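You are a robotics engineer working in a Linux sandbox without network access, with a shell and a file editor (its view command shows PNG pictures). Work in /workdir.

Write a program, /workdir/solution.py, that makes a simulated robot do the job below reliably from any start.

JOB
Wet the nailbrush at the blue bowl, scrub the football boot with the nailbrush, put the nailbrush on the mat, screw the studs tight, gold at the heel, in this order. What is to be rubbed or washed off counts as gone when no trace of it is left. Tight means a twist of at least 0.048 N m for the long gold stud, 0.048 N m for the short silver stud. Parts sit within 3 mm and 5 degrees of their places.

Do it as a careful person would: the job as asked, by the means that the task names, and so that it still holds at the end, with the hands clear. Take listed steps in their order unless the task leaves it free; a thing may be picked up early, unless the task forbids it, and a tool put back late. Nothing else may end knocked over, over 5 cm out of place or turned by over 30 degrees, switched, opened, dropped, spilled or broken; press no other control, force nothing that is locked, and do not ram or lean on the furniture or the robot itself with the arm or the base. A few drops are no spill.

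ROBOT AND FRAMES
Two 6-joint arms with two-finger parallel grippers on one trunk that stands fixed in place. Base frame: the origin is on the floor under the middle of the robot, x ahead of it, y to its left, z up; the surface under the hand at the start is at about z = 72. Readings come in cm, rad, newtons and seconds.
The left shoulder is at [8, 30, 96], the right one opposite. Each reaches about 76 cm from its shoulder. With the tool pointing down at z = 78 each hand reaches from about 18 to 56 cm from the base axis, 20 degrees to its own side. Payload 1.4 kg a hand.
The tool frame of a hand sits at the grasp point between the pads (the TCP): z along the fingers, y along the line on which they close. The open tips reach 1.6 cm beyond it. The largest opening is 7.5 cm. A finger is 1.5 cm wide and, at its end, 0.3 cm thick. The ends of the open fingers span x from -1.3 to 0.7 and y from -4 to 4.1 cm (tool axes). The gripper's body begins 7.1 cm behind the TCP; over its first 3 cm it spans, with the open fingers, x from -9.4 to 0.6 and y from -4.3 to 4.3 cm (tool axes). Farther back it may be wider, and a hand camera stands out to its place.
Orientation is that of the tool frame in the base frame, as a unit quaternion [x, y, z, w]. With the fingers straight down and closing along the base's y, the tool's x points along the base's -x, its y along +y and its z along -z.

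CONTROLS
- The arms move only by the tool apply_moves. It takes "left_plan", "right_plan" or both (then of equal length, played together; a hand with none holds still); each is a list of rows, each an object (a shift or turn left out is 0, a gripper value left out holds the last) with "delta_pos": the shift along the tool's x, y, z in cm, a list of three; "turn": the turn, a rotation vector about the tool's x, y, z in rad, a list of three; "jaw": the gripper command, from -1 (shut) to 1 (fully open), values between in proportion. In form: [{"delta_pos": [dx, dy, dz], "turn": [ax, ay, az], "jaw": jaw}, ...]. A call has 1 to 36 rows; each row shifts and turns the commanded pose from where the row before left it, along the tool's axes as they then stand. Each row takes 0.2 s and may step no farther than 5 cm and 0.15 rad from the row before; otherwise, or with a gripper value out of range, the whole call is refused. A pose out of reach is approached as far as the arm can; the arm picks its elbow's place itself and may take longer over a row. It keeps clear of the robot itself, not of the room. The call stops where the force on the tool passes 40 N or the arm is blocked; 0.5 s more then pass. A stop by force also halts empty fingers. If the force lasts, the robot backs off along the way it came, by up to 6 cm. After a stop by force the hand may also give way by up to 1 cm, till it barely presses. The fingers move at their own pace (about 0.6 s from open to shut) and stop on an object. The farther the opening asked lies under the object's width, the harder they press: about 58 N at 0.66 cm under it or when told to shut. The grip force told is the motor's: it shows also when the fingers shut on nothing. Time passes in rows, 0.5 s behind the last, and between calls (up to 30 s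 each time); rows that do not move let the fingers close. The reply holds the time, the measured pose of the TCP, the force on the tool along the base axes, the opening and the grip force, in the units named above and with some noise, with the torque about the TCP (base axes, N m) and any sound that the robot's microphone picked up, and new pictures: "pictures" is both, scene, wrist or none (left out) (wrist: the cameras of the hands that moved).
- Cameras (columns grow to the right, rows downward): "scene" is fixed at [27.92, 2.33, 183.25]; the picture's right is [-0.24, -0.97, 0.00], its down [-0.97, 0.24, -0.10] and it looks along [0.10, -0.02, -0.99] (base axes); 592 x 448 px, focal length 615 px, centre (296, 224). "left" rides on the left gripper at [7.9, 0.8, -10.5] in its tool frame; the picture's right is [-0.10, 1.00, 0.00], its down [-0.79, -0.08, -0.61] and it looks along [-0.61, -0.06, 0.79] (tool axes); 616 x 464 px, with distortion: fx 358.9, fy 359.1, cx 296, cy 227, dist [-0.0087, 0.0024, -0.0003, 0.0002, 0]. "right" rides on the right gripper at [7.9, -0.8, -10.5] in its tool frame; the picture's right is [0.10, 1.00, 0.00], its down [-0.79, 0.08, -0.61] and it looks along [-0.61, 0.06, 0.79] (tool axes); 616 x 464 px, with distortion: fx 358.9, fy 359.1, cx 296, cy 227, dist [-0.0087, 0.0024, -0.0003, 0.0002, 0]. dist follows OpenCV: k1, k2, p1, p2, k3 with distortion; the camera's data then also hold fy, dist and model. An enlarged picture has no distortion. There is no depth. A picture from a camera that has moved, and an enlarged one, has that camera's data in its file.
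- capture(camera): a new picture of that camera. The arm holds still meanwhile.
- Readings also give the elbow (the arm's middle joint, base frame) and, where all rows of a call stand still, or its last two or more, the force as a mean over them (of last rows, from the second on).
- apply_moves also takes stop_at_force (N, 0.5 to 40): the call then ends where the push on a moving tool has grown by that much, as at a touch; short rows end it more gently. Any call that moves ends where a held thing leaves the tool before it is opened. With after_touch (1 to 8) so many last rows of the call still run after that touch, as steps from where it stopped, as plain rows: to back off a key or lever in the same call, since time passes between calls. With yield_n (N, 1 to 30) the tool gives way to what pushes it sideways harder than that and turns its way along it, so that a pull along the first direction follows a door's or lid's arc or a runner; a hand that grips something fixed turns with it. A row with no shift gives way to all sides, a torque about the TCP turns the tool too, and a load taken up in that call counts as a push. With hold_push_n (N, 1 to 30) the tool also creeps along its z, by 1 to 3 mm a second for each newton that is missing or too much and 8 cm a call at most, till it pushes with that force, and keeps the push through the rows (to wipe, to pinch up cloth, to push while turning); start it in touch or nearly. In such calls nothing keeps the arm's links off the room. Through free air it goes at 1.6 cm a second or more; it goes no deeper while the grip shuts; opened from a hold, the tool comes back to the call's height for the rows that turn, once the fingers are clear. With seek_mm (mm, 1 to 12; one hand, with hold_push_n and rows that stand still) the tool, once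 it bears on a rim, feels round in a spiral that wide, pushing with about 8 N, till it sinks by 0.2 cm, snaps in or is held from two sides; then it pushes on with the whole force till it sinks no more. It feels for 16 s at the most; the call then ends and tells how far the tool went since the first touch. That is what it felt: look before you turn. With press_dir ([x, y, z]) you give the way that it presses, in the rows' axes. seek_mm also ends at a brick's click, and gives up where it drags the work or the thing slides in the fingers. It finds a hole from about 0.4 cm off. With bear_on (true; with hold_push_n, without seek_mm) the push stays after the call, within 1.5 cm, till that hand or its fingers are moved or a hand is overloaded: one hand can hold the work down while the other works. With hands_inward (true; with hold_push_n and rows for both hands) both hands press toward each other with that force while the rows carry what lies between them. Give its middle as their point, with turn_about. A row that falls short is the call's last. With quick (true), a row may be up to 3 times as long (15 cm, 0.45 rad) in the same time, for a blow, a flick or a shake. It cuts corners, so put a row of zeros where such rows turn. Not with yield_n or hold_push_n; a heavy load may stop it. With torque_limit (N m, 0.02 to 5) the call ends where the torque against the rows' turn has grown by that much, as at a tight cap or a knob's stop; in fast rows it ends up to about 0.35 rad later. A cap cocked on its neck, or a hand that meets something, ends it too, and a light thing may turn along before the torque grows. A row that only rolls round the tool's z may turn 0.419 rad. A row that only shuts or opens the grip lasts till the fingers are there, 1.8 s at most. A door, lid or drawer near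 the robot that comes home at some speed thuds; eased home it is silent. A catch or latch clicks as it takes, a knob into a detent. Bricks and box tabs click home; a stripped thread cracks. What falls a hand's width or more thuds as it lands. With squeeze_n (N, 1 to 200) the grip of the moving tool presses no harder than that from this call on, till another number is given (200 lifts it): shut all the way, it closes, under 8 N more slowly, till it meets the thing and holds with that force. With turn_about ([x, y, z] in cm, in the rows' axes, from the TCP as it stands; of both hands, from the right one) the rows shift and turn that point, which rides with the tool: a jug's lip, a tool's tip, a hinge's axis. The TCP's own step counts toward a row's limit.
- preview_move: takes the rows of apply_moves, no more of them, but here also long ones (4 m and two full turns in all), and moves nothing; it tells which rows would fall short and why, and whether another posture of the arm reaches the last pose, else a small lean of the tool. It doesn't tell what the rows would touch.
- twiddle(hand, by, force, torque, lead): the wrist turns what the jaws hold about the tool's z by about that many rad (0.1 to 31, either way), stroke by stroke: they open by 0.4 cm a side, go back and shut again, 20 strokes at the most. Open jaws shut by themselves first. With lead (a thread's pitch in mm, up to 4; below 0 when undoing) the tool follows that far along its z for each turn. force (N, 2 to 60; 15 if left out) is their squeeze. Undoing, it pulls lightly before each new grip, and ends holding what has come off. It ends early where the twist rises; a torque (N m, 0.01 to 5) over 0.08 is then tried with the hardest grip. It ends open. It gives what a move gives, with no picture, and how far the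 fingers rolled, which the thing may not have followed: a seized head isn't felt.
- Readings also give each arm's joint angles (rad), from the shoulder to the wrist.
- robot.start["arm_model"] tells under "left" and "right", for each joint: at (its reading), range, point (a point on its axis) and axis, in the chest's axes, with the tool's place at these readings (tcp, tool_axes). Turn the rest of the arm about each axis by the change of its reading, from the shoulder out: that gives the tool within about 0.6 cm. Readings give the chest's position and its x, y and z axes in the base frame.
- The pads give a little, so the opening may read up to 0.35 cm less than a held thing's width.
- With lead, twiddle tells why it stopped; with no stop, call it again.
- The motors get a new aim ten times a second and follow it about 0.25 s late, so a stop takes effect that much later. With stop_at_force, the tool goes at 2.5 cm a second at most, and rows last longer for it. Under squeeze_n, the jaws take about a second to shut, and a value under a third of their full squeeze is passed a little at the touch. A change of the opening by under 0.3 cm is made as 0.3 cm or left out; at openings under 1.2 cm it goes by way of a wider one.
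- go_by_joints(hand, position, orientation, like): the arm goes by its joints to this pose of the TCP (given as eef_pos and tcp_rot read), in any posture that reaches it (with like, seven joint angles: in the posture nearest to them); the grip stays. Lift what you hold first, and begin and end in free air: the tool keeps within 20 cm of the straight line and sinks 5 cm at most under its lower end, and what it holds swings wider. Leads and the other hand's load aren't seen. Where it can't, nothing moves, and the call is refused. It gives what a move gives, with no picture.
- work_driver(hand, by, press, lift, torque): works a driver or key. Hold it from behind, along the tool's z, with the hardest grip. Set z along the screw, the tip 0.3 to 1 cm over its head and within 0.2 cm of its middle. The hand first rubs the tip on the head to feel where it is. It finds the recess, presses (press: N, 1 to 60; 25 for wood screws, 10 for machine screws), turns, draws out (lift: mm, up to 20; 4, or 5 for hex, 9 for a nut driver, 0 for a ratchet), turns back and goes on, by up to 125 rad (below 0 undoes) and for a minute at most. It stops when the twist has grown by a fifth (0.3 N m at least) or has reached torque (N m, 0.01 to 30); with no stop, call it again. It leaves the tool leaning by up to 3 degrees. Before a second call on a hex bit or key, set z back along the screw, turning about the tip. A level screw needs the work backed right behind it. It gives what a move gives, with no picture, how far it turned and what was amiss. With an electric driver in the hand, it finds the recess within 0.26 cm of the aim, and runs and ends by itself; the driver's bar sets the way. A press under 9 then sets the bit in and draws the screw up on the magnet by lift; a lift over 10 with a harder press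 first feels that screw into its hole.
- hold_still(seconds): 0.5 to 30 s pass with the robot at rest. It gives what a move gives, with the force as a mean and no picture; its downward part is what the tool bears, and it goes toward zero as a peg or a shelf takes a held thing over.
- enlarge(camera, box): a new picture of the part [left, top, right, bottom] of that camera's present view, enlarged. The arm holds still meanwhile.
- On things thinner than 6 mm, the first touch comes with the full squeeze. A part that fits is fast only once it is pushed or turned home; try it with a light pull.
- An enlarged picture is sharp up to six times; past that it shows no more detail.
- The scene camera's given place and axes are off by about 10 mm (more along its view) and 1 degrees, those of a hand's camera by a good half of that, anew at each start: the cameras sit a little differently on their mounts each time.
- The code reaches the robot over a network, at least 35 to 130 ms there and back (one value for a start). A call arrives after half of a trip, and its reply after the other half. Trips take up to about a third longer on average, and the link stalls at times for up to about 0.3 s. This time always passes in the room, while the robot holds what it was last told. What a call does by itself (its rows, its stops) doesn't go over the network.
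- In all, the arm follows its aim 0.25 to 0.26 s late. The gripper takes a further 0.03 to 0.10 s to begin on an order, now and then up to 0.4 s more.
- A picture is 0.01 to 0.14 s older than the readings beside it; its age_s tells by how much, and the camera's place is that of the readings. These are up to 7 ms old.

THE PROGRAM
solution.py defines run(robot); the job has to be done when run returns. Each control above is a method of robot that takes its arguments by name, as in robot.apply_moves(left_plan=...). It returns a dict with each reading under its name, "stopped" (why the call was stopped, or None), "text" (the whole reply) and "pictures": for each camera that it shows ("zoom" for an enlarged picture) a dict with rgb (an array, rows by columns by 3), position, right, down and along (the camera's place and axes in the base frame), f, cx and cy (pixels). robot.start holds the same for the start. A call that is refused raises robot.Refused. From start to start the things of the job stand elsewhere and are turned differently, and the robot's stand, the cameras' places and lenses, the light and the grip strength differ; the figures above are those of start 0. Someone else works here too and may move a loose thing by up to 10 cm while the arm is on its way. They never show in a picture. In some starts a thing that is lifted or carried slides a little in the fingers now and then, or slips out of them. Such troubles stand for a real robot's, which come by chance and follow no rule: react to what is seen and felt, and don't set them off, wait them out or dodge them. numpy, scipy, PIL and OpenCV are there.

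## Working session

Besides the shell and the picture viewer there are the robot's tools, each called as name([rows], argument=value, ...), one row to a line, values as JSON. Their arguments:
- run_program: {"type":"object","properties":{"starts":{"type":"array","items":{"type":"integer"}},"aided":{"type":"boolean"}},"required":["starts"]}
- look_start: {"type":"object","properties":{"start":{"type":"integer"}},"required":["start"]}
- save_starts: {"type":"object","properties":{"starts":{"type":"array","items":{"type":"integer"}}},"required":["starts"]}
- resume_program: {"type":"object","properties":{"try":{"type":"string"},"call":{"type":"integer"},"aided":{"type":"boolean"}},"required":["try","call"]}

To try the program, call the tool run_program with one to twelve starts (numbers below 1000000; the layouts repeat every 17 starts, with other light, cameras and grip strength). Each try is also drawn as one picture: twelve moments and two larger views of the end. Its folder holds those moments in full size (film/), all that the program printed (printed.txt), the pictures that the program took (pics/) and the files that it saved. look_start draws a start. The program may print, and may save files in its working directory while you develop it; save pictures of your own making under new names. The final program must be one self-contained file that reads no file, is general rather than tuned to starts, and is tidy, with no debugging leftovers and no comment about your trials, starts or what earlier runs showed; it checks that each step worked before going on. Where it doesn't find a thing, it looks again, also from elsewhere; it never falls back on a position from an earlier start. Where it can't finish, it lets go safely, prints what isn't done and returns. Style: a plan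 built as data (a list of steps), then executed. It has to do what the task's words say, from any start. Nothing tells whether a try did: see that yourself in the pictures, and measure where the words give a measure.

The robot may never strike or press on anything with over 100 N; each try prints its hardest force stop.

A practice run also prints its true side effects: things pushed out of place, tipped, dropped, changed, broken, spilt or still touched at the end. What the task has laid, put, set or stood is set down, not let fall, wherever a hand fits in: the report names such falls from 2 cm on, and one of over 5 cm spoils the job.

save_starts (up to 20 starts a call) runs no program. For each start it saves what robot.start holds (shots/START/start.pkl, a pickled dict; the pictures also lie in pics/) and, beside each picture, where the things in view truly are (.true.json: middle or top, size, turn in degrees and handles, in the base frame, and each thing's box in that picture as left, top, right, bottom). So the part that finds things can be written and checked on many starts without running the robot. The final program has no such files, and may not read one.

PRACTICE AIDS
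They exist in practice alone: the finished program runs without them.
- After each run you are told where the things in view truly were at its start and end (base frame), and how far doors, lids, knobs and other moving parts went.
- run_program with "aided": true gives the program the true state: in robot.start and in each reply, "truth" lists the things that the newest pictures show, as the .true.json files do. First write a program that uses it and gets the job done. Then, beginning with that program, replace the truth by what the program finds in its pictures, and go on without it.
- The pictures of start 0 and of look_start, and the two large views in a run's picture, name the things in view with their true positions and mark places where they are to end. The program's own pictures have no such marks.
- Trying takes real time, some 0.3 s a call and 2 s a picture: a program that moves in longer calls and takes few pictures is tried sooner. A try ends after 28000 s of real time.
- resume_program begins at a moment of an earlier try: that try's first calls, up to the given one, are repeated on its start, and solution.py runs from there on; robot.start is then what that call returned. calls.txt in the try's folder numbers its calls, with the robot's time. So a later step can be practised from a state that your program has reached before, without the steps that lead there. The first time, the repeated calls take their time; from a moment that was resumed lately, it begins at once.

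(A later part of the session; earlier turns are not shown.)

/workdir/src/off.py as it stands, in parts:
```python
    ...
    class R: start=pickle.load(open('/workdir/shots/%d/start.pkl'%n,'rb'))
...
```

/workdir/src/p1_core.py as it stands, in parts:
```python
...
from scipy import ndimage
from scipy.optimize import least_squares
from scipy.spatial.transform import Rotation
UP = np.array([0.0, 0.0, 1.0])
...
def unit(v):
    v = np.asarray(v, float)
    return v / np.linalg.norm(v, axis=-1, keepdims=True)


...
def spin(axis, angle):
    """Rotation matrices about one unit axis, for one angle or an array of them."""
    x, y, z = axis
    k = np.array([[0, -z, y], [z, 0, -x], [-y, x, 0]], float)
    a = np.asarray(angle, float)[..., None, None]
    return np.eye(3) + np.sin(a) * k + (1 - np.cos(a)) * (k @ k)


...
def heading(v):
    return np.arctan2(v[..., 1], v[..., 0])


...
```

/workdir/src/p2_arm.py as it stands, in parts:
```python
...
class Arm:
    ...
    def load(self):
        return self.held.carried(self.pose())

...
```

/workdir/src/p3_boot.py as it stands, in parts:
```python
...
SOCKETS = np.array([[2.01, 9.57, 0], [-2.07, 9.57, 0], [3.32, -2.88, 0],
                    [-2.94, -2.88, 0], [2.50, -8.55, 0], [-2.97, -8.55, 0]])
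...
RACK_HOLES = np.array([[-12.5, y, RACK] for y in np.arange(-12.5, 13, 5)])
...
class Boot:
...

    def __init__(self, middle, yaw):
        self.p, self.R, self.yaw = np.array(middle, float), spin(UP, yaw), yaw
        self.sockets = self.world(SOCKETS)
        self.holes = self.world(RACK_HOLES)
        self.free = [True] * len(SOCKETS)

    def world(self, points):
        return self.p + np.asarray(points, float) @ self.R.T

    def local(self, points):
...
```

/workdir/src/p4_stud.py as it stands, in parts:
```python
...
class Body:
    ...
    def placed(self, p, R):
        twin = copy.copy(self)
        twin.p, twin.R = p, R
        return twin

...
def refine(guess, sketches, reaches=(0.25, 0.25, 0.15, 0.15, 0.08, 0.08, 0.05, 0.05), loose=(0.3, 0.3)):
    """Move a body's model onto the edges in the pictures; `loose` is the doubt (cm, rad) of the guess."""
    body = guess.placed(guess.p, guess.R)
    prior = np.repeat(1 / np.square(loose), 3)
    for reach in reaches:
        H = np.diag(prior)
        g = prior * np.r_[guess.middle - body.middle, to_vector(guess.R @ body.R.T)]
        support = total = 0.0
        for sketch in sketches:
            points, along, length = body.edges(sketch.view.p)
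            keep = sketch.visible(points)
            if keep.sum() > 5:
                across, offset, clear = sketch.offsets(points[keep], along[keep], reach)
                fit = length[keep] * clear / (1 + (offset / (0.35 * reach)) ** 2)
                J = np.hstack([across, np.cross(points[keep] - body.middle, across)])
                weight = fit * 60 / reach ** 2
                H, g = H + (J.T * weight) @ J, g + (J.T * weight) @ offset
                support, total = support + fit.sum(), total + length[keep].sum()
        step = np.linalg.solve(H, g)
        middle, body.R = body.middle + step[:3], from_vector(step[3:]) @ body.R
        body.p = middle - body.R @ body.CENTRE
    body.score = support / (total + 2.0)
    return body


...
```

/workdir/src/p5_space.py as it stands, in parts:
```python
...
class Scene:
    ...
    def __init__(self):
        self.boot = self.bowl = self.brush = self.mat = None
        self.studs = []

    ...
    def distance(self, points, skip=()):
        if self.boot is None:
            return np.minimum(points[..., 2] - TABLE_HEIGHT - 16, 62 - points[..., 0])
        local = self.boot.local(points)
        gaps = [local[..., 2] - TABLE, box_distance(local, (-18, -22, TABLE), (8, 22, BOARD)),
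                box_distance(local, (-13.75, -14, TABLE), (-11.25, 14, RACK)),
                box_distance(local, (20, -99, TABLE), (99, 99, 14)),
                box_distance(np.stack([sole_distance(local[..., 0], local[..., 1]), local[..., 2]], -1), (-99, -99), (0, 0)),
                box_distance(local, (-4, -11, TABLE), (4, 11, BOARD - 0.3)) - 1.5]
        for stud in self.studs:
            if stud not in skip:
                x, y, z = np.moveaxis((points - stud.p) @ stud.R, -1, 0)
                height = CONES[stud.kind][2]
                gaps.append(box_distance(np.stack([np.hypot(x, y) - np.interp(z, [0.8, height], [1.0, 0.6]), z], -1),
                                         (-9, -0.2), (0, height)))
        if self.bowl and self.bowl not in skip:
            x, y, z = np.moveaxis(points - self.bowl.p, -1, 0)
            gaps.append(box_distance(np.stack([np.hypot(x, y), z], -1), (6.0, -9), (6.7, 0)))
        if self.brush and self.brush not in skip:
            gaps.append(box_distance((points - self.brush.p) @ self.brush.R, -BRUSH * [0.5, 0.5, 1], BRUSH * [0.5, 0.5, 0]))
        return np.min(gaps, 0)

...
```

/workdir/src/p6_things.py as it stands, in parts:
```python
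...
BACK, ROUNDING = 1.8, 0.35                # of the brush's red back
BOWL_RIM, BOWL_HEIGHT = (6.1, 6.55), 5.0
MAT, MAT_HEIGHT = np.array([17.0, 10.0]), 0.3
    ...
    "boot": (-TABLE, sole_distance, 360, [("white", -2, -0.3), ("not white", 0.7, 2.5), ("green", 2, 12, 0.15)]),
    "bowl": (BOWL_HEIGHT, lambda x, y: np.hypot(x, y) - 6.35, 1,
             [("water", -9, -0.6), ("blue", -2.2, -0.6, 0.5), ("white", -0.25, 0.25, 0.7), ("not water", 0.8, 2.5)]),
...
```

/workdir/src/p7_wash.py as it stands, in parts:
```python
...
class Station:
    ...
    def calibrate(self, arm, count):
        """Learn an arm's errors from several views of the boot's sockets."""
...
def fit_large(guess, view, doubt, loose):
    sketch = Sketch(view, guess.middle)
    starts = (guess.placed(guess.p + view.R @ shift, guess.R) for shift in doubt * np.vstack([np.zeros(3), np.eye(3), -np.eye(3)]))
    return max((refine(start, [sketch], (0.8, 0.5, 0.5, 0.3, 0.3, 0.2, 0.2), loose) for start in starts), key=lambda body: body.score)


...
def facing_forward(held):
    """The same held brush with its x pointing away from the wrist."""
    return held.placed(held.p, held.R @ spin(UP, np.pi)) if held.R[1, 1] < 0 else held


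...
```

```bash
cd /workdir; cat src/p7_wash.py
```

```text
# ---------------------------------------------------------------- looking round

# Where the hands wait while the table is searched: angle outward, radius, height, lean.
WAITING = [(0, 34, 97, 0), (70, 30, 99, 0), (-25, 32, 101, 0.15), (25, 42, 97, 0.4), (-10, 24, 97, -0.1)]
WORK_AREA = np.array([48.0, 0.0, 0.0]), 36


def ring(middle, radius, count=12):
    return middle + radius * level(np.arange(count) * 2 * np.pi / count)


class Station:
    """The two arms and the table in front of them."""

    def __init__(self, robot):
        self.robot, self.scene = robot, Scene()
        self.left, self.right = Arm(robot, "left"), Arm(robot, "right")

    def other(self, arm):
        return self.right if arm is self.left else self.left

    def park(self, arm, place=WAITING[1]):
        angle, radius, height, lean = place
        yaw = angle * DEG * np.sign(arm.base[1])
        pose = arm.base * [1, 1, 0] + radius * level(yaw) + height * UP, attitude(yaw, lean)
        if np.linalg.norm(arm.pose()[0] - pose[0]) > 3:
            self.scene.travel(arm, pose)

    def overview(self):
        picture = self.robot.capture(camera="scene")["pictures"]["scene"]
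        return View(picture, solids=self.left.solids() + self.right.solids())

    def note(self, name, place, yaw):
        if name == "boot":
            self.scene.boot = Boot(place, yaw)
        elif name == "bowl":
            self.scene.bowl = Rings(place, BOWL_RIM)
        elif name == "brush":
            self.scene.brush = Brush(place + 0.4 * UP, spin(UP, yaw))
        else:
            self.scene.mat = Body(place, spin(UP, yaw))

    def find_things(self):
        """Rough places of the large things, from the scene camera or else from the hands."""
        for arm in (self.left, self.right):
            p, R = arm.pose()
            arm.line((p + 8 * UP, R), rest=0)
            arm.resync()
        found = {}
        for place in WAITING:
            for arm in (self.left, self.right):
                self.park(arm, place)
            for look in (self.overview, self.left.look, self.right.look)[:1 if place in WAITING[:2] else 3]:
                missing = [name for name in LOOKS if found.get(name, [0])[0] < (0.75 if name == "mat" else 0.6)]
                view = look() if missing else None
                for name in missing:
                    found[name] = max(found.get(name, [-1]), spot(view, name, TABLE_HEIGHT, *WORK_AREA), key=lambda f: f[0])
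            if min(score for score, _, _ in found.values()) > 0.6:
                break
        for name, (score, place, yaw) in found.items():
            if score < 0.4:
                raise Trouble(f"the {name} was not found")
            self.note(name, place, yaw)

    def calibrate(self, arm, count):
        """Learn an arm's errors from several views of the boot's sockets."""
        boot = self.scene.boot
        self.park(self.other(arm))
        arm.sightings, used = [], []
        for _ in range(count + 5):
            q, _, shown = self.scene.lookouts(arm, boot.sockets, (22, 27, 33, 40))
            q = q[shown.sum(1) == shown.sum(1).max()]
            apart = np.linalg.norm(q[:, None] - used, axis=2).min(1) if used else -np.linalg.norm(q - np.median(q, 0), axis=1)
            used.append(q[apart.argmax()])
            self.scene.travel(arm, arm.pose_at(used[-1]))
            if boot.sight(arm, arm.look()) or boot.sight(arm, arm.zoom(boot.p, 30)):
                arm.calibrate()
            if len(arm.sightings) >= count:
                break
        arm.tips = finger_tips(arm)
        if len(arm.sightings) < count // 2 or arm.calibrate() > 2.0:
            raise Trouble(f"the {arm.side} hand could not make out the boot's sockets")

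    def sweep(self, arm, points, distances, most, steep=0.5):
        """Visit lookouts until all points have been in view; yields the points that are new at each."""
        todo = np.ones(len(points), bool)
        for _ in range(most):
            q, eyes, shown = self.scene.lookouts(arm, points[todo], distances, steep)
            rays = points[todo] - eyes[:, None]
            worth = (shown * (1 - unit(rays)[..., 2])).mean(1) - 0.03 * np.linalg.norm(q - arm.q, axis=1)
            self.scene.travel(arm, arm.pose_at(q[worth.argmax()]))
            new = np.nonzero(todo)[0][shown[worth.argmax()]]
            yield points[new]
            todo[new] = False
            if not todo.any() or not len(new):
                return

    def locate(self, arm, name):
        """Find the bowl, the brush or the mat anew with a hand camera."""
        self.park(self.other(arm))
        near = getattr(self.scene, name).p
        for radius in (7, 14, 22):
            on_sole = name == "brush" and near[2] > self.scene.boot.p[2]
            floor = self.scene.boot.p[2] if on_sole else self.scene.table + (MAT_HEIGHT if name == "brush" else 0)
            for _ in self.sweep(arm, np.vstack([ring(near, radius), ring(near, radius / 2, 6)]), (19 + radius, 26 + radius), 2):
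                view = arm.look()
                score, place, yaw = spot(view, name, floor, near, radius + 5)
                if score > 0.5:
                    self.note(name, place, yaw)
                    if name == "mat" or self.check(name, view, 1.2):
                        return getattr(self.scene, name)
            self.park(arm)
            score, place, _ = spot(self.overview(), name, self.scene.table, *WORK_AREA)
            near = place if score > 0.5 else np.r_[near[:2], self.scene.table + LOOKS[name][0]]
        raise Trouble(f"the {name} was not found")

    def check(self, name, view, doubt):
        """Whether a picture shows the bowl or the brush about where it is believed to be; if so, note its place."""
        guess = getattr(self.scene, name)
        seen = fit_large(guess, view, doubt, (1.0, 0.1 if name == "brush" else 0.01))
        if seen.score > 0.35:
            setattr(self.scene, name, seen)
        return seen.score > 0.35


def fit_large(guess, view, doubt, loose):
    sketch = Sketch(view, guess.middle)
    starts = (guess.placed(guess.p + view.R @ shift, guess.R) for shift in doubt * np.vstack([np.zeros(3), np.eye(3), -np.eye(3)]))
    return max((refine(start, [sketch], (0.8, 0.5, 0.5, 0.3, 0.3, 0.2, 0.2), loose) for start in starts), key=lambda body: body.score)


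# ---------------------------------------------------------------- washing

PINCH = np.array([0, 0, 0.8])             # the point between the pads that goes to the middle of the brush's back
DIP = 3.5                                 # how far the bristles go below the rim
SOLE_LANES = [(0.0, -8.5, 11.0), (1.0, -8.5, 10.5), (-1.0, -8.0, 10.5)]      # x, first and last y
SCRUB_FORCE = 7.0


def standing_brush(foot, yaw, pitch=0.0):
    R = spin(UP, yaw) @ spin((0, 1, 0), pitch)
    return Brush(foot + BRUSH[2] * R[:, 2], R)


def raised(pose, height):
    return pose[0] + height * UP, pose[1]


def brush_grips(brush):
    """Tool poses that take a brush across its back, each with its drawback."""
    for end, lean, shift in itertools.product((0, np.pi), np.arange(-10, 61, 5) * DEG, (0, -1.5, -3)):
        yaw = heading(brush.R[:, 0]) + end
        R = attitude(yaw, lean)
        yield (brush.middle - 0.15 * UP + shift * level(yaw) - R @ PINCH, R), -0.25 * shift + 1.2 * max(0, abs(lean - 0.65) - 0.15)


def facing_forward(held):
    """The same held brush with its x pointing away from the wrist."""
    return held.placed(held.p, held.R @ spin(UP, np.pi)) if held.R[1, 1] < 0 else held


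class Washer(Station):
    """Wets the brush, scrubs the sole and puts the brush away."""

    def __init__(self, robot):
        super().__init__(robot)
        self.known = {}

    # -- plans

    def best_setting(self, arm, held, places, lift, opening=BRUSH[1], skip=()):
        """Of some (brush, drawback) pairs the one that an arm reaches with most ease, and that ease."""
        skip = (self.scene.brush, *skip)
        poses = [held.holder(brush) for brush, _ in places]
        room = np.minimum(self.scene.room(arm, poses, opening, skip), self.scene.room(arm, [raised(pose, lift) for pose in poses], opening, skip))
        ease = np.where(room > 0.15, np.minimum(room, 1.2) + 2 - [drawback for _, drawback in places], -1.0)
        return places[ease.argmax()][0], ease.max()

    def dips(self, arm):
        bowl = self.scene.bowl
        for turn, pitch in itertools.product(np.arange(-45, 46, 15) * DEG, np.array([0, -5, -10, 5]) * DEG):
            brush = standing_brush(bowl.p - DIP * UP, heading(bowl.p - arm.base) + turn, pitch)
            yield brush.placed(brush.p + (bowl.p - brush.middle) * [1, 1, 0], brush.R), 0.2 * abs(turn) + 6 * abs(pitch)

    def stows(self, arm):
        mat = self.scene.mat
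        for turn, along in itertools.product(np.arange(-180, 180, 10) * DEG, np.arange(-4, 4.1, 1.0)):
            reach = abs(spin(UP, turn)[:2, :2]) @ BRUSH[:2] / 2 + [abs(along), 0]
            yield (standing_brush(mat.p + along * mat.R[:, 0], heading(mat.R[:, 0]) + turn),
                   0.15 * abs(along) + 0.6 * np.clip(reach + 1.0 - MAT / 2, 0, None).sum())

    def lanes(self, arm, held):
        """The heading at which an arm scrubs the whole sole with most ease, and that ease."""
        boot = self.scene.boot
        ends = boot.world([(x, y, 0) for x, *ys in SOLE_LANES[1:] for y in ys])
        yaws = heading(boot.p - arm.base) + np.arange(-60, 61, 10) * DEG
        poses = [raised(held.holder(standing_brush(end, yaw)), up) for yaw in yaws for end in ends for up in (-0.5, 2)]
        room = self.scene.room(arm, poses, BRUSH[1], (self.scene.brush,)).reshape(len(yaws), -1).min(1)
        ease = np.where(room > 0.15, np.minimum(room, 1.2) + 2 - 0.5 * abs(np.sin(yaws - boot.yaw)), -1.0)
        return yaws[ease.argmax()], ease.max()

    def ease(self, arm, held, use):
        """How well a grip serves a use: one of the arm's own, or (the arm to take over, its uses)."""
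        if use == "dip":
            return self.best_setting(arm, held, list(self.dips(arm)), 7)[1]
        if use == "stow":
            return self.best_setting(arm, held, list(self.stows(arm)), 3, 6.0)[1]
        if use == "scrub":
            return self.lanes(arm, held)[1]
        return self.best_setting(arm, held, self.relays(*use), 3, 6.0)[1]

    def best_grip(self, arm, brush, uses):
        """The grip on a brush that serves some uses best, and how well."""
        grips = list(brush_grips(brush))
        skip = (self.scene.brush,)
        room = np.min([self.scene.room(arm, [raised(pose, up) for pose, _ in grips], 7.0, skip) for up in (0, 4)], 0)
        worth = np.where(room > 0.15, np.minimum(room, 1.2) + 2 - [drawback for _, drawback in grips], -1.0)
        best = None, -1.0
        for i in np.argsort(-worth):
            if worth[i] <= max(best[1], 0):
                break
            held, ease = facing_forward(brush.seen_from(grips[i][0])), worth[i]
            for use in uses:
                if ease > best[1]:
                    key = arm.side, use, tuple(np.round(held.p, 1))
                        self.known[key] = self.ease(arm, held, use)
                    ease = min(ease, self.known[key] - grips[i][1])
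            best = max(best, (grips[i][0], ease), key=lambda b: b[1])
        return best

    def relays(self, taker, uses):
        """Places on the sole, or else on the table, from which an arm can take the brush over for its uses."""
        if (taker, uses) not in self.known:
            scene, places = self.scene, []
            feet = [(scene.boot.world([0, y, 0]), 0.0) for y in (-8, -5)]
            feet += [(np.array([x, y, scene.table]), 1.0) for x in (32, 39, 46, 53) for y in (-14, -9, -4, 1)]
            for (foot, drawback), yaw in itertools.product(feet, np.arange(-90, 90, 15) * DEG):
                brush = standing_brush(foot, yaw)
                outline = brush.spheres()[::2, :3]
                if drawback and (scene.distance(outline, (scene.brush,)).min() < 2.5
                                 or rectangle(MAT)(*((outline - scene.mat.p) @ scene.mat.R).T[:2]).min() < 2):
                    continue
                ease = self.best_grip(taker, brush, uses)[1]
                places += [(standing_brush(foot, yaw + end), 3.2 - ease + drawback if ease > 0 else 9) for end in (0, np.pi)]
            self.known[taker, uses] = places
        return self.known[taker, uses]

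    # -- handling

    def feel_brush(self, arm):
        """Make sure that the brush is still in the hand, and see how it sits there."""
        view = arm.view(self.robot.capture(camera=arm.side)["pictures"][arm.side])
        seen = fit_large(arm.load(), view, 0.6, (1.0, 0.2))
        if abs(arm.opening - BRUSH[1]) > 0.6:
            self.scene.brush, arm.held = arm.load(), None
            raise Trouble("the brush left the hand")
        if seen.score > 0.3:
            arm.held = seen.seen_from(arm.pose())
        return view

    def take_brush(self, arm, grip):
        scene = self.scene
        held = scene.brush.seen_from(grip)
        scene.travel(arm, raised(grip, 4))
        for height in (0.8, 0):
            if not self.check("brush", arm.look(), 1.0) or np.linalg.norm(held.holder(scene.brush)[0] - grip[0]) > 2.5:
                raise Trouble("the brush is not where it was")
            arm.line(raised(held.holder(scene.brush), height), step=1.2)
        arm.set_opening(0, rest=6, squeeze_n=60)
        arm.held, scene.brush = facing_forward(scene.brush.seen_from(arm.pose())), None
        arm.line(raised(arm.pose(), 3), step=1.2)
        self.feel_brush(arm)

    def set_brush(self, arm, place):
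        self.scene.travel(arm, raised(arm.held.holder(place), 3))
        self.feel_brush(arm)
        arm.line(raised(arm.held.holder(place), -0.5), step=0.8, rest=2)
        arm.relax()
        self.scene.brush, arm.held = arm.load(), None
        arm.set_opening(6.0, rest=3)
        arm.line(raised(arm.pose(), 4), step=1.5)
        arm.set_opening(FULL_OPENING)

    def hold_brush(self, arm, use, wish=()):
        """Get the brush into a hand in a grip that serves a use, and if it can be, a further one."""
        other, options = self.other(arm), [(use, *wish), (use,)]
        for _ in range(4):
            holder = arm if arm.held else other if other.held else None
            if holder:
                self.feel_brush(holder)
                if holder is arm and self.ease(arm, arm.held, use) > 0:
                    return
                choices = [self.best_setting(holder, holder.held, self.relays(arm, uses), 3, 6.0) for uses in options]
                place, ease = choices[0] if choices[0][1] > choices[1][1] - 0.6 else choices[1]
                if ease <= 0:
                    raise Trouble("there is no place to pass the brush on")
                self.park(self.other(holder))
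                self.set_brush(holder, place)
            for hand, wanted in ((arm, options), (other, [((arm, (use,)),)]), (arm, [((arm, (use,)),)])):
                if any(self.best_grip(hand, self.scene.brush, uses)[0] for uses in wanted):
                    break
            hand.set_opening(FULL_OPENING)
            brush = self.locate(hand, "brush")
            grips = [self.best_grip(hand, brush, uses) for uses in wanted]
            grip = grips[0][0] if grips[0][1] > max(0, grips[-1][1] - 0.6) else grips[-1][0]
            if grip:
                self.take_brush(hand, grip)
        raise Trouble("the brush cannot be taken")

    # -- steps

    def wet_brush(self):
        arm, scene = self.right, self.scene
        self.locate(arm, "bowl")
        self.hold_brush(arm, "dip", [(self.left, ("scrub",))])
        place = self.best_setting(arm, arm.held, list(self.dips(arm)), 7)[0]
        for height in (7.5, 4.5):
            bowl = scene.bowl.p
            scene.travel(arm, raised(arm.held.holder(place), height))
            dry = self.feel_brush(arm)
            dry.solids.append(arm.load().solid())
            if not self.check("bowl", dry, 1.0) or np.linalg.norm(scene.bowl.p - bowl) > 2.5:
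                raise Trouble("the bowl is not where it was")
            place = place.placed(place.p + scene.bowl.p - bowl, place.R)
        pose, before = arm.held.holder(place), bristle_tone(dry, arm.load())
        arm.line(raised(pose, 4), step=1)
        arm.settle(raised(pose, 4), PINCH, (0.15, 0.15, 0.3), tries=2)
        arm.line(pose, step=0.6, rest=12)
        self.depth = arm.load().foot[2] - scene.bowl.p[2]
        arm.line(raised(pose, 4.5), step=0.6, rest=12)
        self.tones = before, bristle_tone(self.feel_brush(arm), arm.load())

    def mud_left(self, arm):
        """Area (square cm) of the sole that still shows a trace of mud."""
        boot, grain = self.scene.boot, 0.1
        local = np.stack(np.meshgrid(np.arange(-5.5, 5.5, grain), np.arange(-13, 13.5, grain), [0], indexing="ij"), -1)[:, :, 0]
        bare = (sole_distance(local[..., 0], local[..., 1]) < -1.0) & (np.linalg.norm(local[..., None, :] - SOCKETS, axis=-1).min(-1) > 1.25)
        points, stain = boot.world(local), np.full(bare.shape, np.inf)
        for part in self.sweep(arm, points[5::10, 5::10][bare[5::10, 5::10]], (22, 27, 33), 4):
            view = arm.zoom((part.min(0) + part.max(0)) / 2, 1.4 * np.linalg.norm(np.ptp(part, axis=0)) + 4)
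            seen = view.shows(points.reshape(-1, 3), [arm.load().solid()] if arm.held else []).reshape(bare.shape)
            seen = (bare & ndimage.binary_erosion(seen, iterations=7)).astype(np.float32)
            tone = np.log(view.colours(points, grain).mean(-1) + 5)
            tone = cv2.GaussianBlur(tone * seen, (0, 0), 2) / np.maximum(cv2.GaussianBlur(seen, (0, 0), 2), 1e-6)
            clean = cv2.erode(cv2.dilate(tone * seen, np.ones((21, 21))) + 9 * (1 - seen), np.ones((21, 21)))
            stain = np.where(seen > 0, np.minimum(stain, clean - tone), stain)
            self.debug = view, tone * seen, stain
        return (np.nan_to_num(stain, posinf=0) > 0.03).sum() * grain ** 2

    def scrub_once(self, arm, force, rounds):
        boot = self.scene.boot
        yaw = self.lanes(arm, arm.held)[0]

        def at(x, y, height):
            return raised(arm.held.holder(standing_brush(boot.world([x, y, 0]), yaw)), height)

        self.scene.travel(arm, at(0, 0, 2.5))
        self.feel_brush(arm)
        arm.line(at(0, 0, 0.7), step=0.8, rest=3)
        free, height = arm.force[2], 0.0
        while height > -2.5:
            arm.follow([at(0, 0, height)], rest=2)
            if arm.force[2] - free > force:
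                break
            height -= 0.25
        self.pressed = height, arm.force[2] - free, arm.load().foot[2] - boot.p[2]
        here = at(0, 0, height)
        for x, *ends in SOLE_LANES[:rounds]:
            poses = []
            for y in (*ends, 0):
                poses += between(poses[-1] if poses else here, at(x, y, height), 2.2)
            here = poses[-1]
            if not arm.follow(poses, rest=0):
                arm.back_off()
                raise Trouble("the scrubbing was stopped")
        arm.line(at(0, 0, 3), step=1.5)

    def stow_brush(self):
        arm = self.left if self.left.held and self.ease(self.left, self.left.held, "stow") > 2 else self.right
        self.hold_brush(arm, "stow")
        self.locate(arm, "mat")
        self.set_brush(arm, self.best_setting(arm, arm.held, list(self.stows(arm)), 3, 6.0)[0])
        brush, mat = self.locate(arm, "brush"), self.scene.mat
        if rectangle(MAT)(*((brush.spheres()[:, :3] - mat.p) @ mat.R).T[:2]).max() > 0:
            raise Trouble("the brush is not on the mat")


def bristle_tone(view, brush):
    """Brightness of the bristles at the near end of a held brush, against that of its back."""
    def tone(low, high):
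        y, z = np.meshgrid(np.linspace(-1, 1, 60), np.linspace(low, high, 20))
        return np.percentile(view.colours(brush.p + np.stack([0 * y - 4.7, y, z], -1) @ brush.R.T, 0.02)[..., 0], 70)

    return tone(-3.1, -2.4) / tone(-1.3, -0.6)
```

```bash
cd /workdir; cat src/exp.py src/off.py src/dev.py; cat solution.py; cat sheet.py
```

```text
import json
LOG=[]
def truth(robot,arm=None):
    r=robot.capture(camera=arm.side if arm else 'scene'); return r['truth']
def near(T,p,name='stud'):
    c=[t for t in T if name in t['name']]
    return min(c,key=lambda t:np.linalg.norm(np.array(t['centre'])-p)) if c else None
def quick_cal(sc,arm,count=7):
    boot=sc.boot
    p,R=arm.pose(); arm.line((p+[0,0,7],R),rest=0); arm.resync()
    q,eye=sc.lookouts(arm,boot.sockets,(22,27,33,40))
    steep=unit(eye-boot.p)[:,2]; k=steep>min(.5,steep.max()-.15); q,eye=q[k],eye[k]
    for g in spread_out(q,q[np.linalg.norm(q-np.median(q,0),axis=1).argmin()],count):
        sc.travel(arm,arm.pose_at(g)); v=arm.look()
        arm.brightest=np.maximum(arm.brightest,v.rgb.max(2))
        ok=boot.sight(arm,v)
        if ok: rms=arm.calibrate()
        log('cal',len(q),g,ok,len(arm.sightings[-1][2]) if ok else 0,round(rms,2) if ok else '')
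    arm.tips=finger_tips(arm); rms=arm.calibrate()
    e=arm.error;log('calibrated',arm.side,arm.tips is not None,round(rms,2),'off',e[:6]/DEG,'shift',e[6:9],'cam',e[9:12],e[12:15]/DEG,'lash',(BACKLASH+e[16:])/DEG)
def guard(f):
    def run(robot):
        import traceback
        try: f(robot)
        except Exception as e:
            log(traceback.format_exc()); print('EXC',repr(e)[:100])
    return run
def save_state(name,*arms):
    pickle.dump([{k:v for k,v in a.__dict__.items() if k not in('robot','reply','lens','chain')}|{'chain':a.chain.__dict__} for a in arms],open(name,'wb'))

def startno():
    return int(os.getcwd().split('start')[-1])
import os
def gpoint(lean):
    d=np.array([np.sin(lean),0,np.cos(lean)]); f=np.array([-np.cos(lean),0,np.sin(lean)])
    s=np.clip(.2*(1/np.tan(max(lean,.01))-np.tan(lean)),-.35,.7)
    return np.array([.5,0,1.58])-.25*d+s*f
def at(point,yaw,lean,G=None):
    R=attitude(yaw,lean); return point-R@(gpoint(lean) if G is None else G),R
def say(tag,arm,G=np.zeros(3),ref=np.zeros(3)):
    p,R=arm.pose(); r=arm.reply
    print(tag,'t%.0f'%r['clock'],'at',p+R@G-ref,'yaw %.1f'%(heading(R[:,1])/DEG-90),'open %.2f'%arm.opening,'grip',r[arm.side+'_grip_force'],'F',arm.force,'M',r[arm.side+'_moment'],r['stopped'] or '', ' '.join(l for l in r['text'].split('\n') if 'sound' in l or 'hear' in l))
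def tz(robot,arm,point,width,ref):
    import json
    arm.lens.p,arm.lens.R=arm.camera(arm.pose()); size=arm.lens.size
    half=size/2*np.clip(width*arm.lens.scale(point)/size[0],1/6,1.); mid=np.clip(arm.lens.pixels(point),half,size-half)
    r=robot.enlarge(camera=arm.side,box=[float(v) for v in np.r_[mid-half,mid+half]])
    t=near(r.get('truth',[]),point)
    if t: print('   truth',np.array(t['centre'])-ref,t['yaw'],t['tilt'])
    return arm.view(r['pictures']['zoom']),t
_log=open('log.txt','w')
def log(*a):
    print(*a,file=_log,flush=True)
def say(tag,arm,G=np.zeros(3),ref=np.zeros(3)):
    p,R=arm.pose(); r=arm.reply
    log(tag,'t%.0f'%r['clock'],'at',p+R@G-ref,'yaw %.1f'%(heading(R[:,1])/DEG-90),'open %.2f'%arm.opening,'grip',r[arm.side+'_grip_force'],'F',arm.force,'M',r[arm.side+'_moment'],r['stopped'] or '', [l for l in r['text'].split('\n') if not l.startswith(('left','right','chest','clock','stopped'))] or '')
TR={}
def tz(robot,arm,point,width):
    arm.lens.p,arm.lens.R=arm.camera(arm.pose()); size=arm.lens.size
    half=size/2*np.clip(width*arm.lens.scale(point)/size[0],1/6,1.); mid=np.clip(arm.lens.pixels(point),half,size-half)
    r=robot.enlarge(camera=arm.side,box=[float(v) for v in np.r_[mid-half,mid+half]])
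    TR['t']=near(r.get('truth',[]),point)
    return arm.view(r['pictures']['zoom'])
def tt(ref=0):
    t=TR['t']; return 'truth %s %d/%d'%(np.array(t['centre'])-ref,t['yaw'],t['tilt']) if t else ''
NPIC=[0]
def keep(view,*bodies,sk=None):
    from PIL import Image
    im=(255*(view.rgb/255)**.7).astype(np.uint8).copy()
    for b in bodies:
        P,A,L=b.edges(view.p)
        if sk is not None: k=sk.visible(P); P,A=P[k],A[k]
        for a,c in zip(view.pixels(P-.025*A),view.pixels(P+.025*A)): cv2.line(im,tuple((a*16).astype(int)),tuple((c*16).astype(int)),(255,0,255),1,cv2.LINE_AA,4)
    NPIC[0]+=1; Image.fromarray(im).save('fit%03d.jpg'%NPIC[0],quality=85); return NPIC[0]
DATA=[]
def stash(tag,view,arm,**k):
    DATA.append(dict(tag=tag,view={a:b for a,b in view.__dict__.items() if a!='rgb'},png=cv2.imencode('.png',view.rgb)[1],pose=arm.pose(),opening=arm.opening,truth=TR.get('t'),q=arm.q,sense=arm.sense,
        **{a:(b.__dict__ if isinstance(b,Body) else b) for a,b in k.items()}))
    with open('data.pkl','ab') as f: pickle.dump(DATA.pop(),f)
def spy(robot):
    """log every zoom's truth"""
    real=robot.enlarge
    def enlarge(**k):
        r=real(**k); TR['all']=r.get('truth',[]); return r
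    robot.enlarge=enlarge
    g=globals(); w=g['watch']
    def watch(arm,guess,*a,**k):
        s,sk=w(arm,guess,*a,**k); TR['t']=near(TR['all'],s.middle); i=keep(sk.view,s,sk=sk); h=s.seen_from(arm.pose())
        if TR.get('stash'): stash('watch',sk.view,arm,stud=s,guess=guess)
        log('  see',i,s.kind[0],'%.2f'%s.score,'mid',s.middle,'tilt %.1f yaw %.1f'%(s.tilt/DEG,heading(s.R[:,0])/DEG),'in',h.middle,tt()); return s,sk
    g['watch']=watch
def say(tag,arm,G=np.zeros(3),ref=np.zeros(3)):
    p,R=arm.pose(); r=arm.reply
    log(tag,'t%.0f'%r['clock'],'at',p+R@G-ref,'yaw %.1f'%(heading(R[:,1])/DEG-90),'open %.2f'%arm.opening,'grip',r[arm.side+'_grip_force'],'F',arm.force,'M',r[arm.side+'_moment'],r['stopped'] or '', [l for l in r['text'].split('\n') if not l.startswith(('left','right','chest','clock','stopped'))] or '')
STD=('clock','_eef_pos','_tcp_rot','_contact_force','_moment','_opening','_grip_force','_joint angles','_elbow','chest','_mean force','picture','joints allow')
def tap(robot):
    """log odd reply lines, keep newest truth"""
    for name in ('apply_moves','go_by_joints','capture','enlarge','hold_still'):
        def w(real=getattr(robot,name),name=name,**k):
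            r=real(**k); TR['clock']=r.get('clock',TR.get('clock')); TR['n']=TR.get('n',0)+1
            if r.get('truth'): TR['all']=r['truth']
            odd=[l for l in r['text'].split('\n') if l.strip() and not any(s in l.split(':')[0] for s in STD)]
            if name in('apply_moves','go_by_joints') and (odd or r['stopped']): log('    !',TR['n'],name,r['stopped'],' / '.join(odd)[:300])
            return r
        setattr(robot,name,w)
def trace(obj,*names):
    for name in names:
        def w(*a,real=getattr(obj,name),name=name,**k):
            log('t%.0f #%d'%(TR.get('clock') or 0,TR.get('n',0)),name,*[x.side if isinstance(x,Arm) else x for x in a if isinstance(x,(str,Arm,int,float))])
            return real(*a,**k)
        setattr(obj,name,w)
def tru(name,p=0):
    t=near(TR.get('all',[]),p,name); return 'truth %s y%s t%s'%(t.get('centre',t.get('top')),t.get('yaw'),t.get('tilt')) if t else 'truth -'
def spy_large():
    g=globals(); f=g['fit_large']
    def fit_large(guess,view,*a):
        b=f(guess,view,*a); i=keep(view,b,sk=Sketch(view,b.middle)); br=isinstance(b,Brush)
        log('   fit',i,'brush' if br else 'bowl','%.2f'%b.score,b.p-(1.85*b.axis if br else 2.5*UP),'y%.0f t%.1f'%(heading(b.R[:,0])/DEG,b.tilt/DEG),'moved',b.p-guess.p,tru('brush' if br else 'bowl')); return b
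    g['fit_large']=fit_large
import sys; sys.path.insert(0,'/workdir/src'); sys.path.insert(0,'/workdir')
import dev,pickle,json,glob,time; dev.load(globals())
from PIL import Image
from sheet import sheet
def pic(f):
    d=json.load(open(f[:-4]+'.json')); d['rgb']=np.array(Image.open(f).convert('RGB')); return d
def show(ims,cols=4,w=None,out='/workdir/v/a.png'):
    ims=[np.dstack([i]*3) if i.ndim==2 else i for i in ims]
    if w: ims=[cv2.resize(i,(w,w*i.shape[0]//i.shape[1]),interpolation=cv2.INTER_AREA) for i in ims]
    H=max(i.shape[0] for i in ims); W=max(i.shape[1] for i in ims)
    ims=[np.pad(i,((0,H-i.shape[0]),(0,W-i.shape[1]),(0,0))) for i in ims]
    while len(ims)%cols: ims.append(0*ims[0])
    Image.fromarray(np.vstack([np.hstack(ims[i:i+cols]) for i in range(0,len(ims),cols)]).astype(np.uint8)).save(out)
def draw(view,stud,sk=None,crop=1.7,size=380):
    P,A,L=stud.edges(view.p)
    if sk is not None: k=sk.visible(P); P,A=P[k],A[k]
    c=view.pixels(stud.middle); s=view.scale(stud.middle)*crop; z=size/2/s
    M=np.array([[z,0,size/2-z*c[0]],[0,z,size/2-z*c[1]]])
    im=cv2.warpAffine((255*(view.rgb/255)**.7).astype(np.uint8),M,(size,size),flags=cv2.INTER_CUBIC)
    for a,b in zip(view.pixels(P-.03*A),view.pixels(P+.03*A)):
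        cv2.line(im,tuple(((M@[*a,1])*16).astype(int)),tuple(((M@[*b,1])*16).astype(int)),(255,0,255),1,cv2.LINE_AA,4)
    cv2.putText(im,'%s %.2f t%.0f'%(stud.kind[0],stud.score,stud.tilt/DEG),(2,13),0,.45,(255,0,0),1)
    return im
def data(run):
    out=[]
    with open(run+'/data.pkl','rb') as f:
        while True:
            try: d=pickle.load(f)
            except EOFError: return out
            v=View.__new__(View); v.solids=hand_solids(d['pose'],d['opening']); v.__dict__.update(d['view']); v.rgb=cv2.imdecode(d.pop('png'),1); d['view']=v
            for k,b in d.items():
                if isinstance(b,dict) and 'score' in b:
                    C=Stud if 'kind' in b else Rings if 'radii' in b else Brush; o=C.__new__(C); o.__dict__.update(b); d[k]=o
            out.append(d)
def offline(n):
    class R: start=pickle.load(open('/workdir/shots/%d/start.pkl'%n,'rb'))
    T=pickle.load(open('/workdir/layouts.pkl','rb'))[n]; get=lambda k:[t for t in T if k in t['name']]
    b=get('boot')[0]['centre']; sc=Scene(); sc.boot=sc.board=Boot([b[0],b[1],86.4],0)
    return sc,Arm(R,'left'),Arm(R,'right'),get
def station(n,C):
    sc,L,A,get=offline(n); J=C(L.robot); J.scene=sc
    b=get('brush')[0]; sc.brush=Brush(np.r_[b['centre'][:2],76],spin(UP,b['yaw']*DEG)); sc.bowl=Rings(np.r_[get('bowl')[0]['centre'][:2],77],BOWL_RIM); sc.mat=Body(np.array(get('mat')[0]['top']),spin(UP,np.pi/2))
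    return J,get
ln=lambda P:'lean %.0f head %.0f'%(np.arccos(-P[1][2,2])/DEG,wrap(hand_heading(P[1]))/DEG) if P else 'NONE'
"""dev helpers: load parts as one namespace, logging robot wrapper"""
import glob, os, pickle, time, sys
os.environ.setdefault('OMP_NUM_THREADS','1'); os.environ.setdefault('OPENBLAS_NUM_THREADS','1')
def source():
    return ''.join(open(f).read() for f in sorted(glob.glob('/workdir/src/p[0-9]_*.py')))
def load(g):
    for f in sorted(glob.glob('/workdir/src/p[0-9]_*.py')):
        exec(compile(open(f).read(), f, 'exec'), g)
    g['np'].set_printoptions(linewidth=220, suppress=True, precision=2)
import sys; sys.path.insert(0,'/workdir/src')
import dev,pickle,time; dev.load(globals()); exec(open('/workdir/src/exp.py').read())
@guard
def run(robot):
    n=startno(); tap(robot); spy_large(); J=Washer(robot); sc=J.scene; L,A=J.left,J.right
    trace(J,'calibrate','locate','take_brush','set_brush','hold_brush','scrub_once','mud_left','wet_brush','stow_brush')
    J.find_things(); log(sc.boot.p,sc.boot.yaw,sc.bowl.p,sc.brush.p,sc.mat.p)
    for arm,c in ((L,7),(A,4)):
        J.calibrate(arm,c); e=arm.error; log('cal',len(arm.sightings),arm.tips is not None,'%.2f'%arm.calibrate(),e[:6]/DEG,e[6:9])
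    force={1:4,2:10,13:10}.get(n,7)
    if n!=11: J.wet_brush(); log('wet',J.depth,J.tones)
    J.hold_brush(L,'scrub',['stow']); J.park(A)
    for i in range(7):
        m=J.mud_left(L); log('MUD',i,'%.1f'%m,tru('boot')); v,tone,stain=J.debug; stash('mud',v,L,tone=tone.astype(np.float16),stain=stain.astype(np.float16))
        if i==6: break
        for k in range(1 if i<4 else 3): J.scrub_once(L,force,1 if i<2 else 3); log('  pressed',np.round(J.pressed,2))
    J.stow_brush(); J.park(L); J.park(A)
import sys, cv2, numpy as np, os
def sheet(fs, out, cols=3, w=616, h=464):
    ims=[]
    for f in fs:
        im=cv2.imread(f) if isinstance(f,str) else f
        s=min(w/im.shape[1],h/im.shape[0]); im=cv2.resize(im,None,fx=s,fy=s,interpolation=cv2.INTER_AREA)
        c=np.zeros((h,w,3),np.uint8); c[:im.shape[0],:im.shape[1]]=im[:h,:w]
        if isinstance(f,str): cv2.putText(c,os.path.basename(f)[:-4],(3,14),0,.5,(0,0,255),1)
        ims.append(c)
    while len(ims)%cols: ims.append(ims[0]*0)
    cv2.imwrite(out,np.vstack([np.hstack(ims[i:i+cols]) for i in range(0,len(ims),cols)]))
if __name__=='__main__':
    cols=int(sys.argv[1]); w=int(sys.argv[2])
    sheet(sys.argv[3:],'/workdir/v/a.png',cols,w,w*464//616)
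```

View /workdir/start0/pics/000_scene.png

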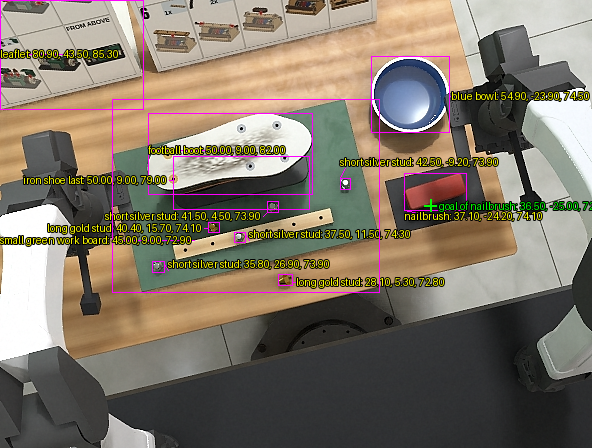

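```bash
cd /workdir; cp -r src bak/src017; python3 - <<'E'
import pickle,numpy as np
L=pickle.load(open('layouts.pkl','rb'))
for n in range(17):
    T=L[n]; b=[t for t in T if 'boot' in t['name']][0]['centre']
    o=lambda k:[t for t in T if k in t['name']]
    br=o('brush')[0]; bw=o('bowl')[0]
    print(n,'boot',np.round(b[:2]).astype(int),'brush',np.round(br['centre'][:2]).astype(int),br['yaw'],'bowl',np.round(bw['centre'][:2]).astype(int),'|',' '.join('%s(%d,%d)t%d'%('G' if 'gold' in t['name'] else 's',*np.round(t['centre'][:2]),t['tilt']) for t in o('stud') if 'rack' not in t['name']))
print([t['name'] for t in L[0]])
E
ls runs; df -h /workdir | tail -1
```

```text
0 boot [50  9] brush [ 37 -24] 94.0 bowl [ 55 -24] | G(40,16)t0 G(28,5)t90 s(36,27)t0 s(38,12)t0 s(42,4)t0 s(42,-9)t0
1 boot [50 14] brush [ 32 -20] 90.0 bowl [ 54 -25] | G(32,25)t0 G(32,13)t0 s(43,31)t0 s(40,22)t0 s(33,4)t0 s(43,-1)t0
2 boot [60 24] brush [42 -8] 34.0 bowl [ 72 -11] | G(43,33)t0 G(51,23)t0 s(49,42)t0 s(45,26)t0 s(41,19)t0 s(50,7)t0
3 boot [50 14] brush [ 38 -24] 91.0 bowl [ 59 -20] | G(34,24)t109 G(40,9)t0 s(35,31)t0 s(40,19)t37 s(35,2)t41 s(48,-1)t0
4 boot [60 19] brush [ 43 -14] -25.0 bowl [ 70 -14] | G(52,33)t0 G(45,16)t0 s(37,39)t90 s(45,22)t0 s(48,12)t0 s(44,6)t0
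5 boot [50 14] brush [ 35 -19] 28.0 bowl [ 52 -18] | G(32,24)t0 G(40,8)t0 s(36,29)t37 s(40,20)t90 s(33,7)t0 s(42,1)t0
6 boot [55 14] brush [ 47 -19] 119.0 bowl [ 62 -23] | G(35,20)t90 G(39,12)t0 s(38,27)t0 s(42,16)t0 s(35,7)t120 s(41,-2)t0
7 boot [50 19] brush [ 31 -10] -70.0 bowl [ 52 -14] | G(38,26)t0 G(33,16)t0 s(29,34)t180 s(40,18)t0 s(31,11)t0 s(36,0)t0
8 boot [50  9] brush [ 34 -26] 159.0 bowl [ 53 -29] | G(42,14)t0 G(33,8)t0 s(30,17)t0 s(34,12)t0 s(31,-2)t0 s(34,-4)t0
9 boot [60 14] brush [ 50 -21] -95.0 bowl [ 68 -19] | G(43,19)t0 G(41,12)t0 s(42,31)t0 s(45,14)t90 s(52,9)t0 s(42,2)t0
10 boot [60  9] brush [ 44 -20] -69.0 bowl [ 59 -24] | G(39,16)t90 G(52,4)t0 s(37,30)t90 s(52,11)t0 s(43,1)t0 s(48,-8)t0
11 boot [50  9] brush [ 35 -30] 14.0 bowl [ 51 -22] | G(30,18)t109 G(33,4)t0 s(41,22)t0 s(40,12)t44 s(42,-4)t0 s(37,-10)t0
12 boot [55 19] brush [ 41 -18] -82.0 bowl [ 55 -14] | G(45,34)t0 G(46,17)t0 s(44,40)t0 s(37,25)t0 s(34,16)t180 s(37,6)t0
13 boot [60 19] brush [ 50 -16] 115.0 bowl [ 68 -18] | G(39,30)t90 G(44,20)t0 s(55,38)t0 s(41,24)t0 s(52,14)t0 s(43,5)t0
14 boot [55 14] brush [ 41 -24] 84.0 bowl [ 62 -21] | G(41,29)t36 G(34,11)t90 s(39,33)t0 s(36,21)t0 s(38,9)t0 s(39,2)t0
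15 boot [45 19] brush [ 30 -15] -66.0 bowl [ 54 -19] | G(37,33)t0 G(29,22)t109 s(41,37)t0 s(36,24)t0 s(37,14)t0 s(32,4)t36
16 boot [50 19] brush [ 33 -16] -132.0 bowl [ 56 -16] | G(38,26)t0 G(41,18)t109 s(30,29)t0 s(32,22)t0 s(35,15)t0 s(40,7)t0
['nailbrush', 'blue bowl', 'football boot', 'mat', 'long gold stud', 'long gold stud', 'short silver stud', 'short silver stud', 'short silver stud', 'short silver stud', 'iron shoe last', 'small green work board', 'leaflet']
002_start0
003_start0
004_start0
004_start11
004_start17
005_start0
005_start20
005_start21
005_start22
005_start23
005_start24
005_start27
005_start28
005_start29
005_start31
005_start32
005_start33
006_start11
006_start15
007_start11
007_start15
008_start1
008_start18
008_start35
009_start1
009_start18
009_start35
009_start52
010_start1
010_start18
010_start35
010_start52
011_start1
011_start18
011_start35
011_start52
012_start1
012_start18
012_start35
012_start52
013_start1
013_start18
013_start35
014_start0
014_start17
014_start34
014_start51
015_start0
015_start17
015_start34
015_start51
016_start0
016_start1
016_start11
016_start15
016_start2
016_start7
/dev/vda        252G  3.0G   79G   4% /
```

```bash
cd /workdir; python3 - <<'E'
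import re
def sub(f,a,b):
    s=open(f).read(); assert s.count(a)==1,(f,a,s.count(a)); open(f,'w').write(s.replace(a,b))
sub('src/p6_things.py','(6.1, 6.55), 5.0','(6.35, 6.85), 5.0')
sub('src/p6_things.py','np.hypot(x, y) - 6.35, 1,','np.hypot(x, y) - 6.6, 1,')
sub('src/p5_space.py','(6.0, -9), (6.7, 0)','(6.25, -9), (6.95, 0)')
sub('src/p4_stud.py','''`loose` is the doubt (cm, rad) of the guess."""
    body = guess.placed(guess.p, guess.R)
    prior = np.repeat(1 / np.square(loose), 3)
    for reach in reaches:
        H = np.diag(prior)
        g = prior * np.r_[''','''`loose` is the doubt (cm, rad) of the guess, in its axes."""
    body = guess.placed(guess.p, guess.R)
    prior = block_diag(*[guess.R / np.square(doubt) @ guess.R.T for doubt in loose])
    for reach in reaches:
        H = prior
        g = prior @ np.r_[''')
sub('src/p1_core.py','from scipy.optimize','from scipy.linalg import block_diag\nfrom scipy.optimize')
sub('src/p7_wash.py','''                arm.calibrate()
            if len(arm.sightings) >= count:''','''                arm.calibrate()
                if arm is self.left:
                    self.anchor(arm)
            if len(arm.sightings) >= count:''')
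sub('src/p7_wash.py','''    def sweep(self''','''    def anchor(self, arm):
        """Put the boot where an arm sees it if that arm's foot is taken to stand right."""
        scene, turn = self.scene, spin(arm.chain.axes[0], -arm.error[0])

        def moved(points):
            return arm.base + (points - arm.error[6:9] * [1, 1, 0] - arm.base) @ turn.T

        for thing in (scene.bowl, scene.brush, scene.mat):
            thing.p = thing.p + moved(scene.boot.p) - scene.boot.p
        scene.boot.stand(moved(scene.boot.p), scene.boot.yaw + heading(turn[:, 0]))
        arm.sightings = [(q, sense, moved(marks), *rest) for q, sense, marks, *rest in arm.sightings]
        arm.error[[0, 6, 7]] = 0

    def sweep(self''')
sub('src/p3_boot.py','''    def __init__(self, middle, yaw):
        self.p, self.R, self.yaw = np.array(middle, float), spin(UP, yaw), yaw
        self.sockets = self.world(SOCKETS)
        self.holes = self.world(RACK_HOLES)
        self.free = [True] * len(SOCKETS)
''','''    def __init__(self, middle, yaw):
        self.stand(middle, yaw)
        self.free = [True] * len(SOCKETS)

    def stand(self, middle, yaw):
        self.p, self.R, self.yaw = np.array(middle, float), spin(UP, yaw), yaw
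        self.sockets = self.world(SOCKETS)
        self.holes = self.world(RACK_HOLES)
''')
sub('src/p7_wash.py','''        seen = fit_large(arm.load(), view, 0.6, (1.0, 0.2))
''','''        arm.held = squared(arm.held)
        seen = fit_large(arm.load(), view, 0.6, ((1.0, 0.1, 1.0), (0.002, 0.2, 0.002)))
''')
sub('src/p7_wash.py','''def facing_forward(held):
    """The same held brush with its x pointing away from the wrist."""
    return held.placed(held.p, held.R @ spin(UP, np.pi)) if held.R[1, 1] < 0 else held
''','''def squared(held):
    """A brush in the tool's frame as the shut jaws leave it, with its x pointing away from the wrist."""
    across = np.array([0, 1.0, 0])
    axis = unit(held.axis * (1 - across))
    return held.placed(held.p * (1 - across), np.array([np.cross(across, axis), across, axis]).T)
''')
s=open('src/p7_wash.py').read().replace('facing_forward(','squared('); open('src/p7_wash.py','w').write(s)
sub('src/p7_wash.py','''for x in (32, 39, 46, 53) for y in (-14, -9, -4, 1)]''','''for x in scene.boot.p[0] + np.array([-19, -13, -7]) for y in (-14, -9, -4, 1)]''')
sub('src/p7_wash.py','''(1.0, 0.1 if name == "brush" else 0.01))''','''((1.0, 1.0, 0.1), (0.003, 0.003, 0.2)))''')
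E
cat > /tmp/t.py <<'E'
exec(open('/workdir/src/off.py').read())
import glob
print(sorted(glob.glob('runs/016_start0/*'))[:5], len(glob.glob('runs/016_start0/pics/*')))
E
python3 /tmp/t.py; grep -h "bowl" runs/016_start*/log.txt | grep fit | head -20
```

```text
['runs/016_start0/calls.txt', 'runs/016_start0/film', 'runs/016_start0/film.png', 'runs/016_start0/fit001.jpg', 'runs/016_start0/fit002.jpg'] 64
   fit 1 bowl 0.31 [ 55.68 -25.29  75.48] y0 t2.2 moved [-0.72 -0.49  0.98] truth [54.9, -23.9, 74.5] y-18.0 t0
   fit 2 bowl 0.30 [ 57.14 -24.29  73.37] y-0 t0.2 moved [ 0.74  0.91 -1.13] truth [54.9, -23.9, 74.5] y-18.0 t0
   fit 3 bowl 0.29 [ 56.08 -25.29  75.62] y-0 t0.7 moved [-0.72 -0.49  1.12] truth [54.9, -23.9, 74.5] y-18.0 t0
   fit 4 bowl 0.27 [ 57.81 -24.4   73.24] y-0 t0.2 moved [ 1.41  0.4  -1.26] truth [54.9, -23.9, 74.5] y-18.0 t0
   fit 5 bowl 0.34 [ 57.03 -24.54  73.21] y0 t0.2 moved [ 0.23  0.26 -1.29] truth [54.9, -23.9, 74.5] y-18.0 t0
   fit 1 bowl 0.43 [ 52.18 -24.47  75.25] y0 t3.0 moved [-0.62 -0.07  0.75] truth [54.4, -24.8, 74.5] y-122.0 t0
   fit 8 bowl 0.38 [ 52.28 -24.77  74.53] y0 t4.0 moved [ 0.1  -0.3  -0.73] truth [54.4, -24.8, 74.5] y-122.0 t0
   fit 10 bowl 0.48 [ 52.43 -24.63  74.6 ] y0 t1.1 moved [0.15 0.14 0.07] truth [54.4, -24.8, 74.5] y-122.0 t0
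   fit 1 bowl 0.39 [ 52.38 -18.52  75.03] y0 t2.8 moved [-0.42 -0.12  0.53] truth [54.0, -19.3, 74.5] y116.0 t0
   fit 8 bowl 0.47 [ 52.83 -18.61  74.53] y0 t1.5 moved [ 0.45 -0.1  -0.5 ] truth [54.0, -19.3, 74.5] y116.0 t0
   fit 10 bowl 0.43 [ 52.82 -18.58  74.41] y0 t0.5 moved [-0.01  0.04 -0.12] truth [54.0, -19.3, 74.5] y116.0 t0
   fit 1 bowl 0.36 [ 70.55 -11.89  75.09] y-0 t1.3 moved [-0.65 -0.29  0.59] truth [71.9, -10.8, 74.5] y80.0 t0
   fit 8 bowl 0.51 [ 71.09 -11.31  75.  ] y-0 t1.3 moved [ 0.54  0.58 -0.1 ] truth [71.9, -10.8, 74.5] y80.0 t0
   fit 10 bowl 0.44 [ 70.63 -11.64  74.88] y-0 t1.4 moved [-0.46 -0.33 -0.12] truth [71.9, -10.8, 74.5] y80.0 t0
   fit 1 bowl 0.53 [ 55.23 -12.93  75.33] y-0 t0.4 moved [-0.37  0.27  0.83] truth [51.6, -13.8, 74.5] y90.0 t0
```

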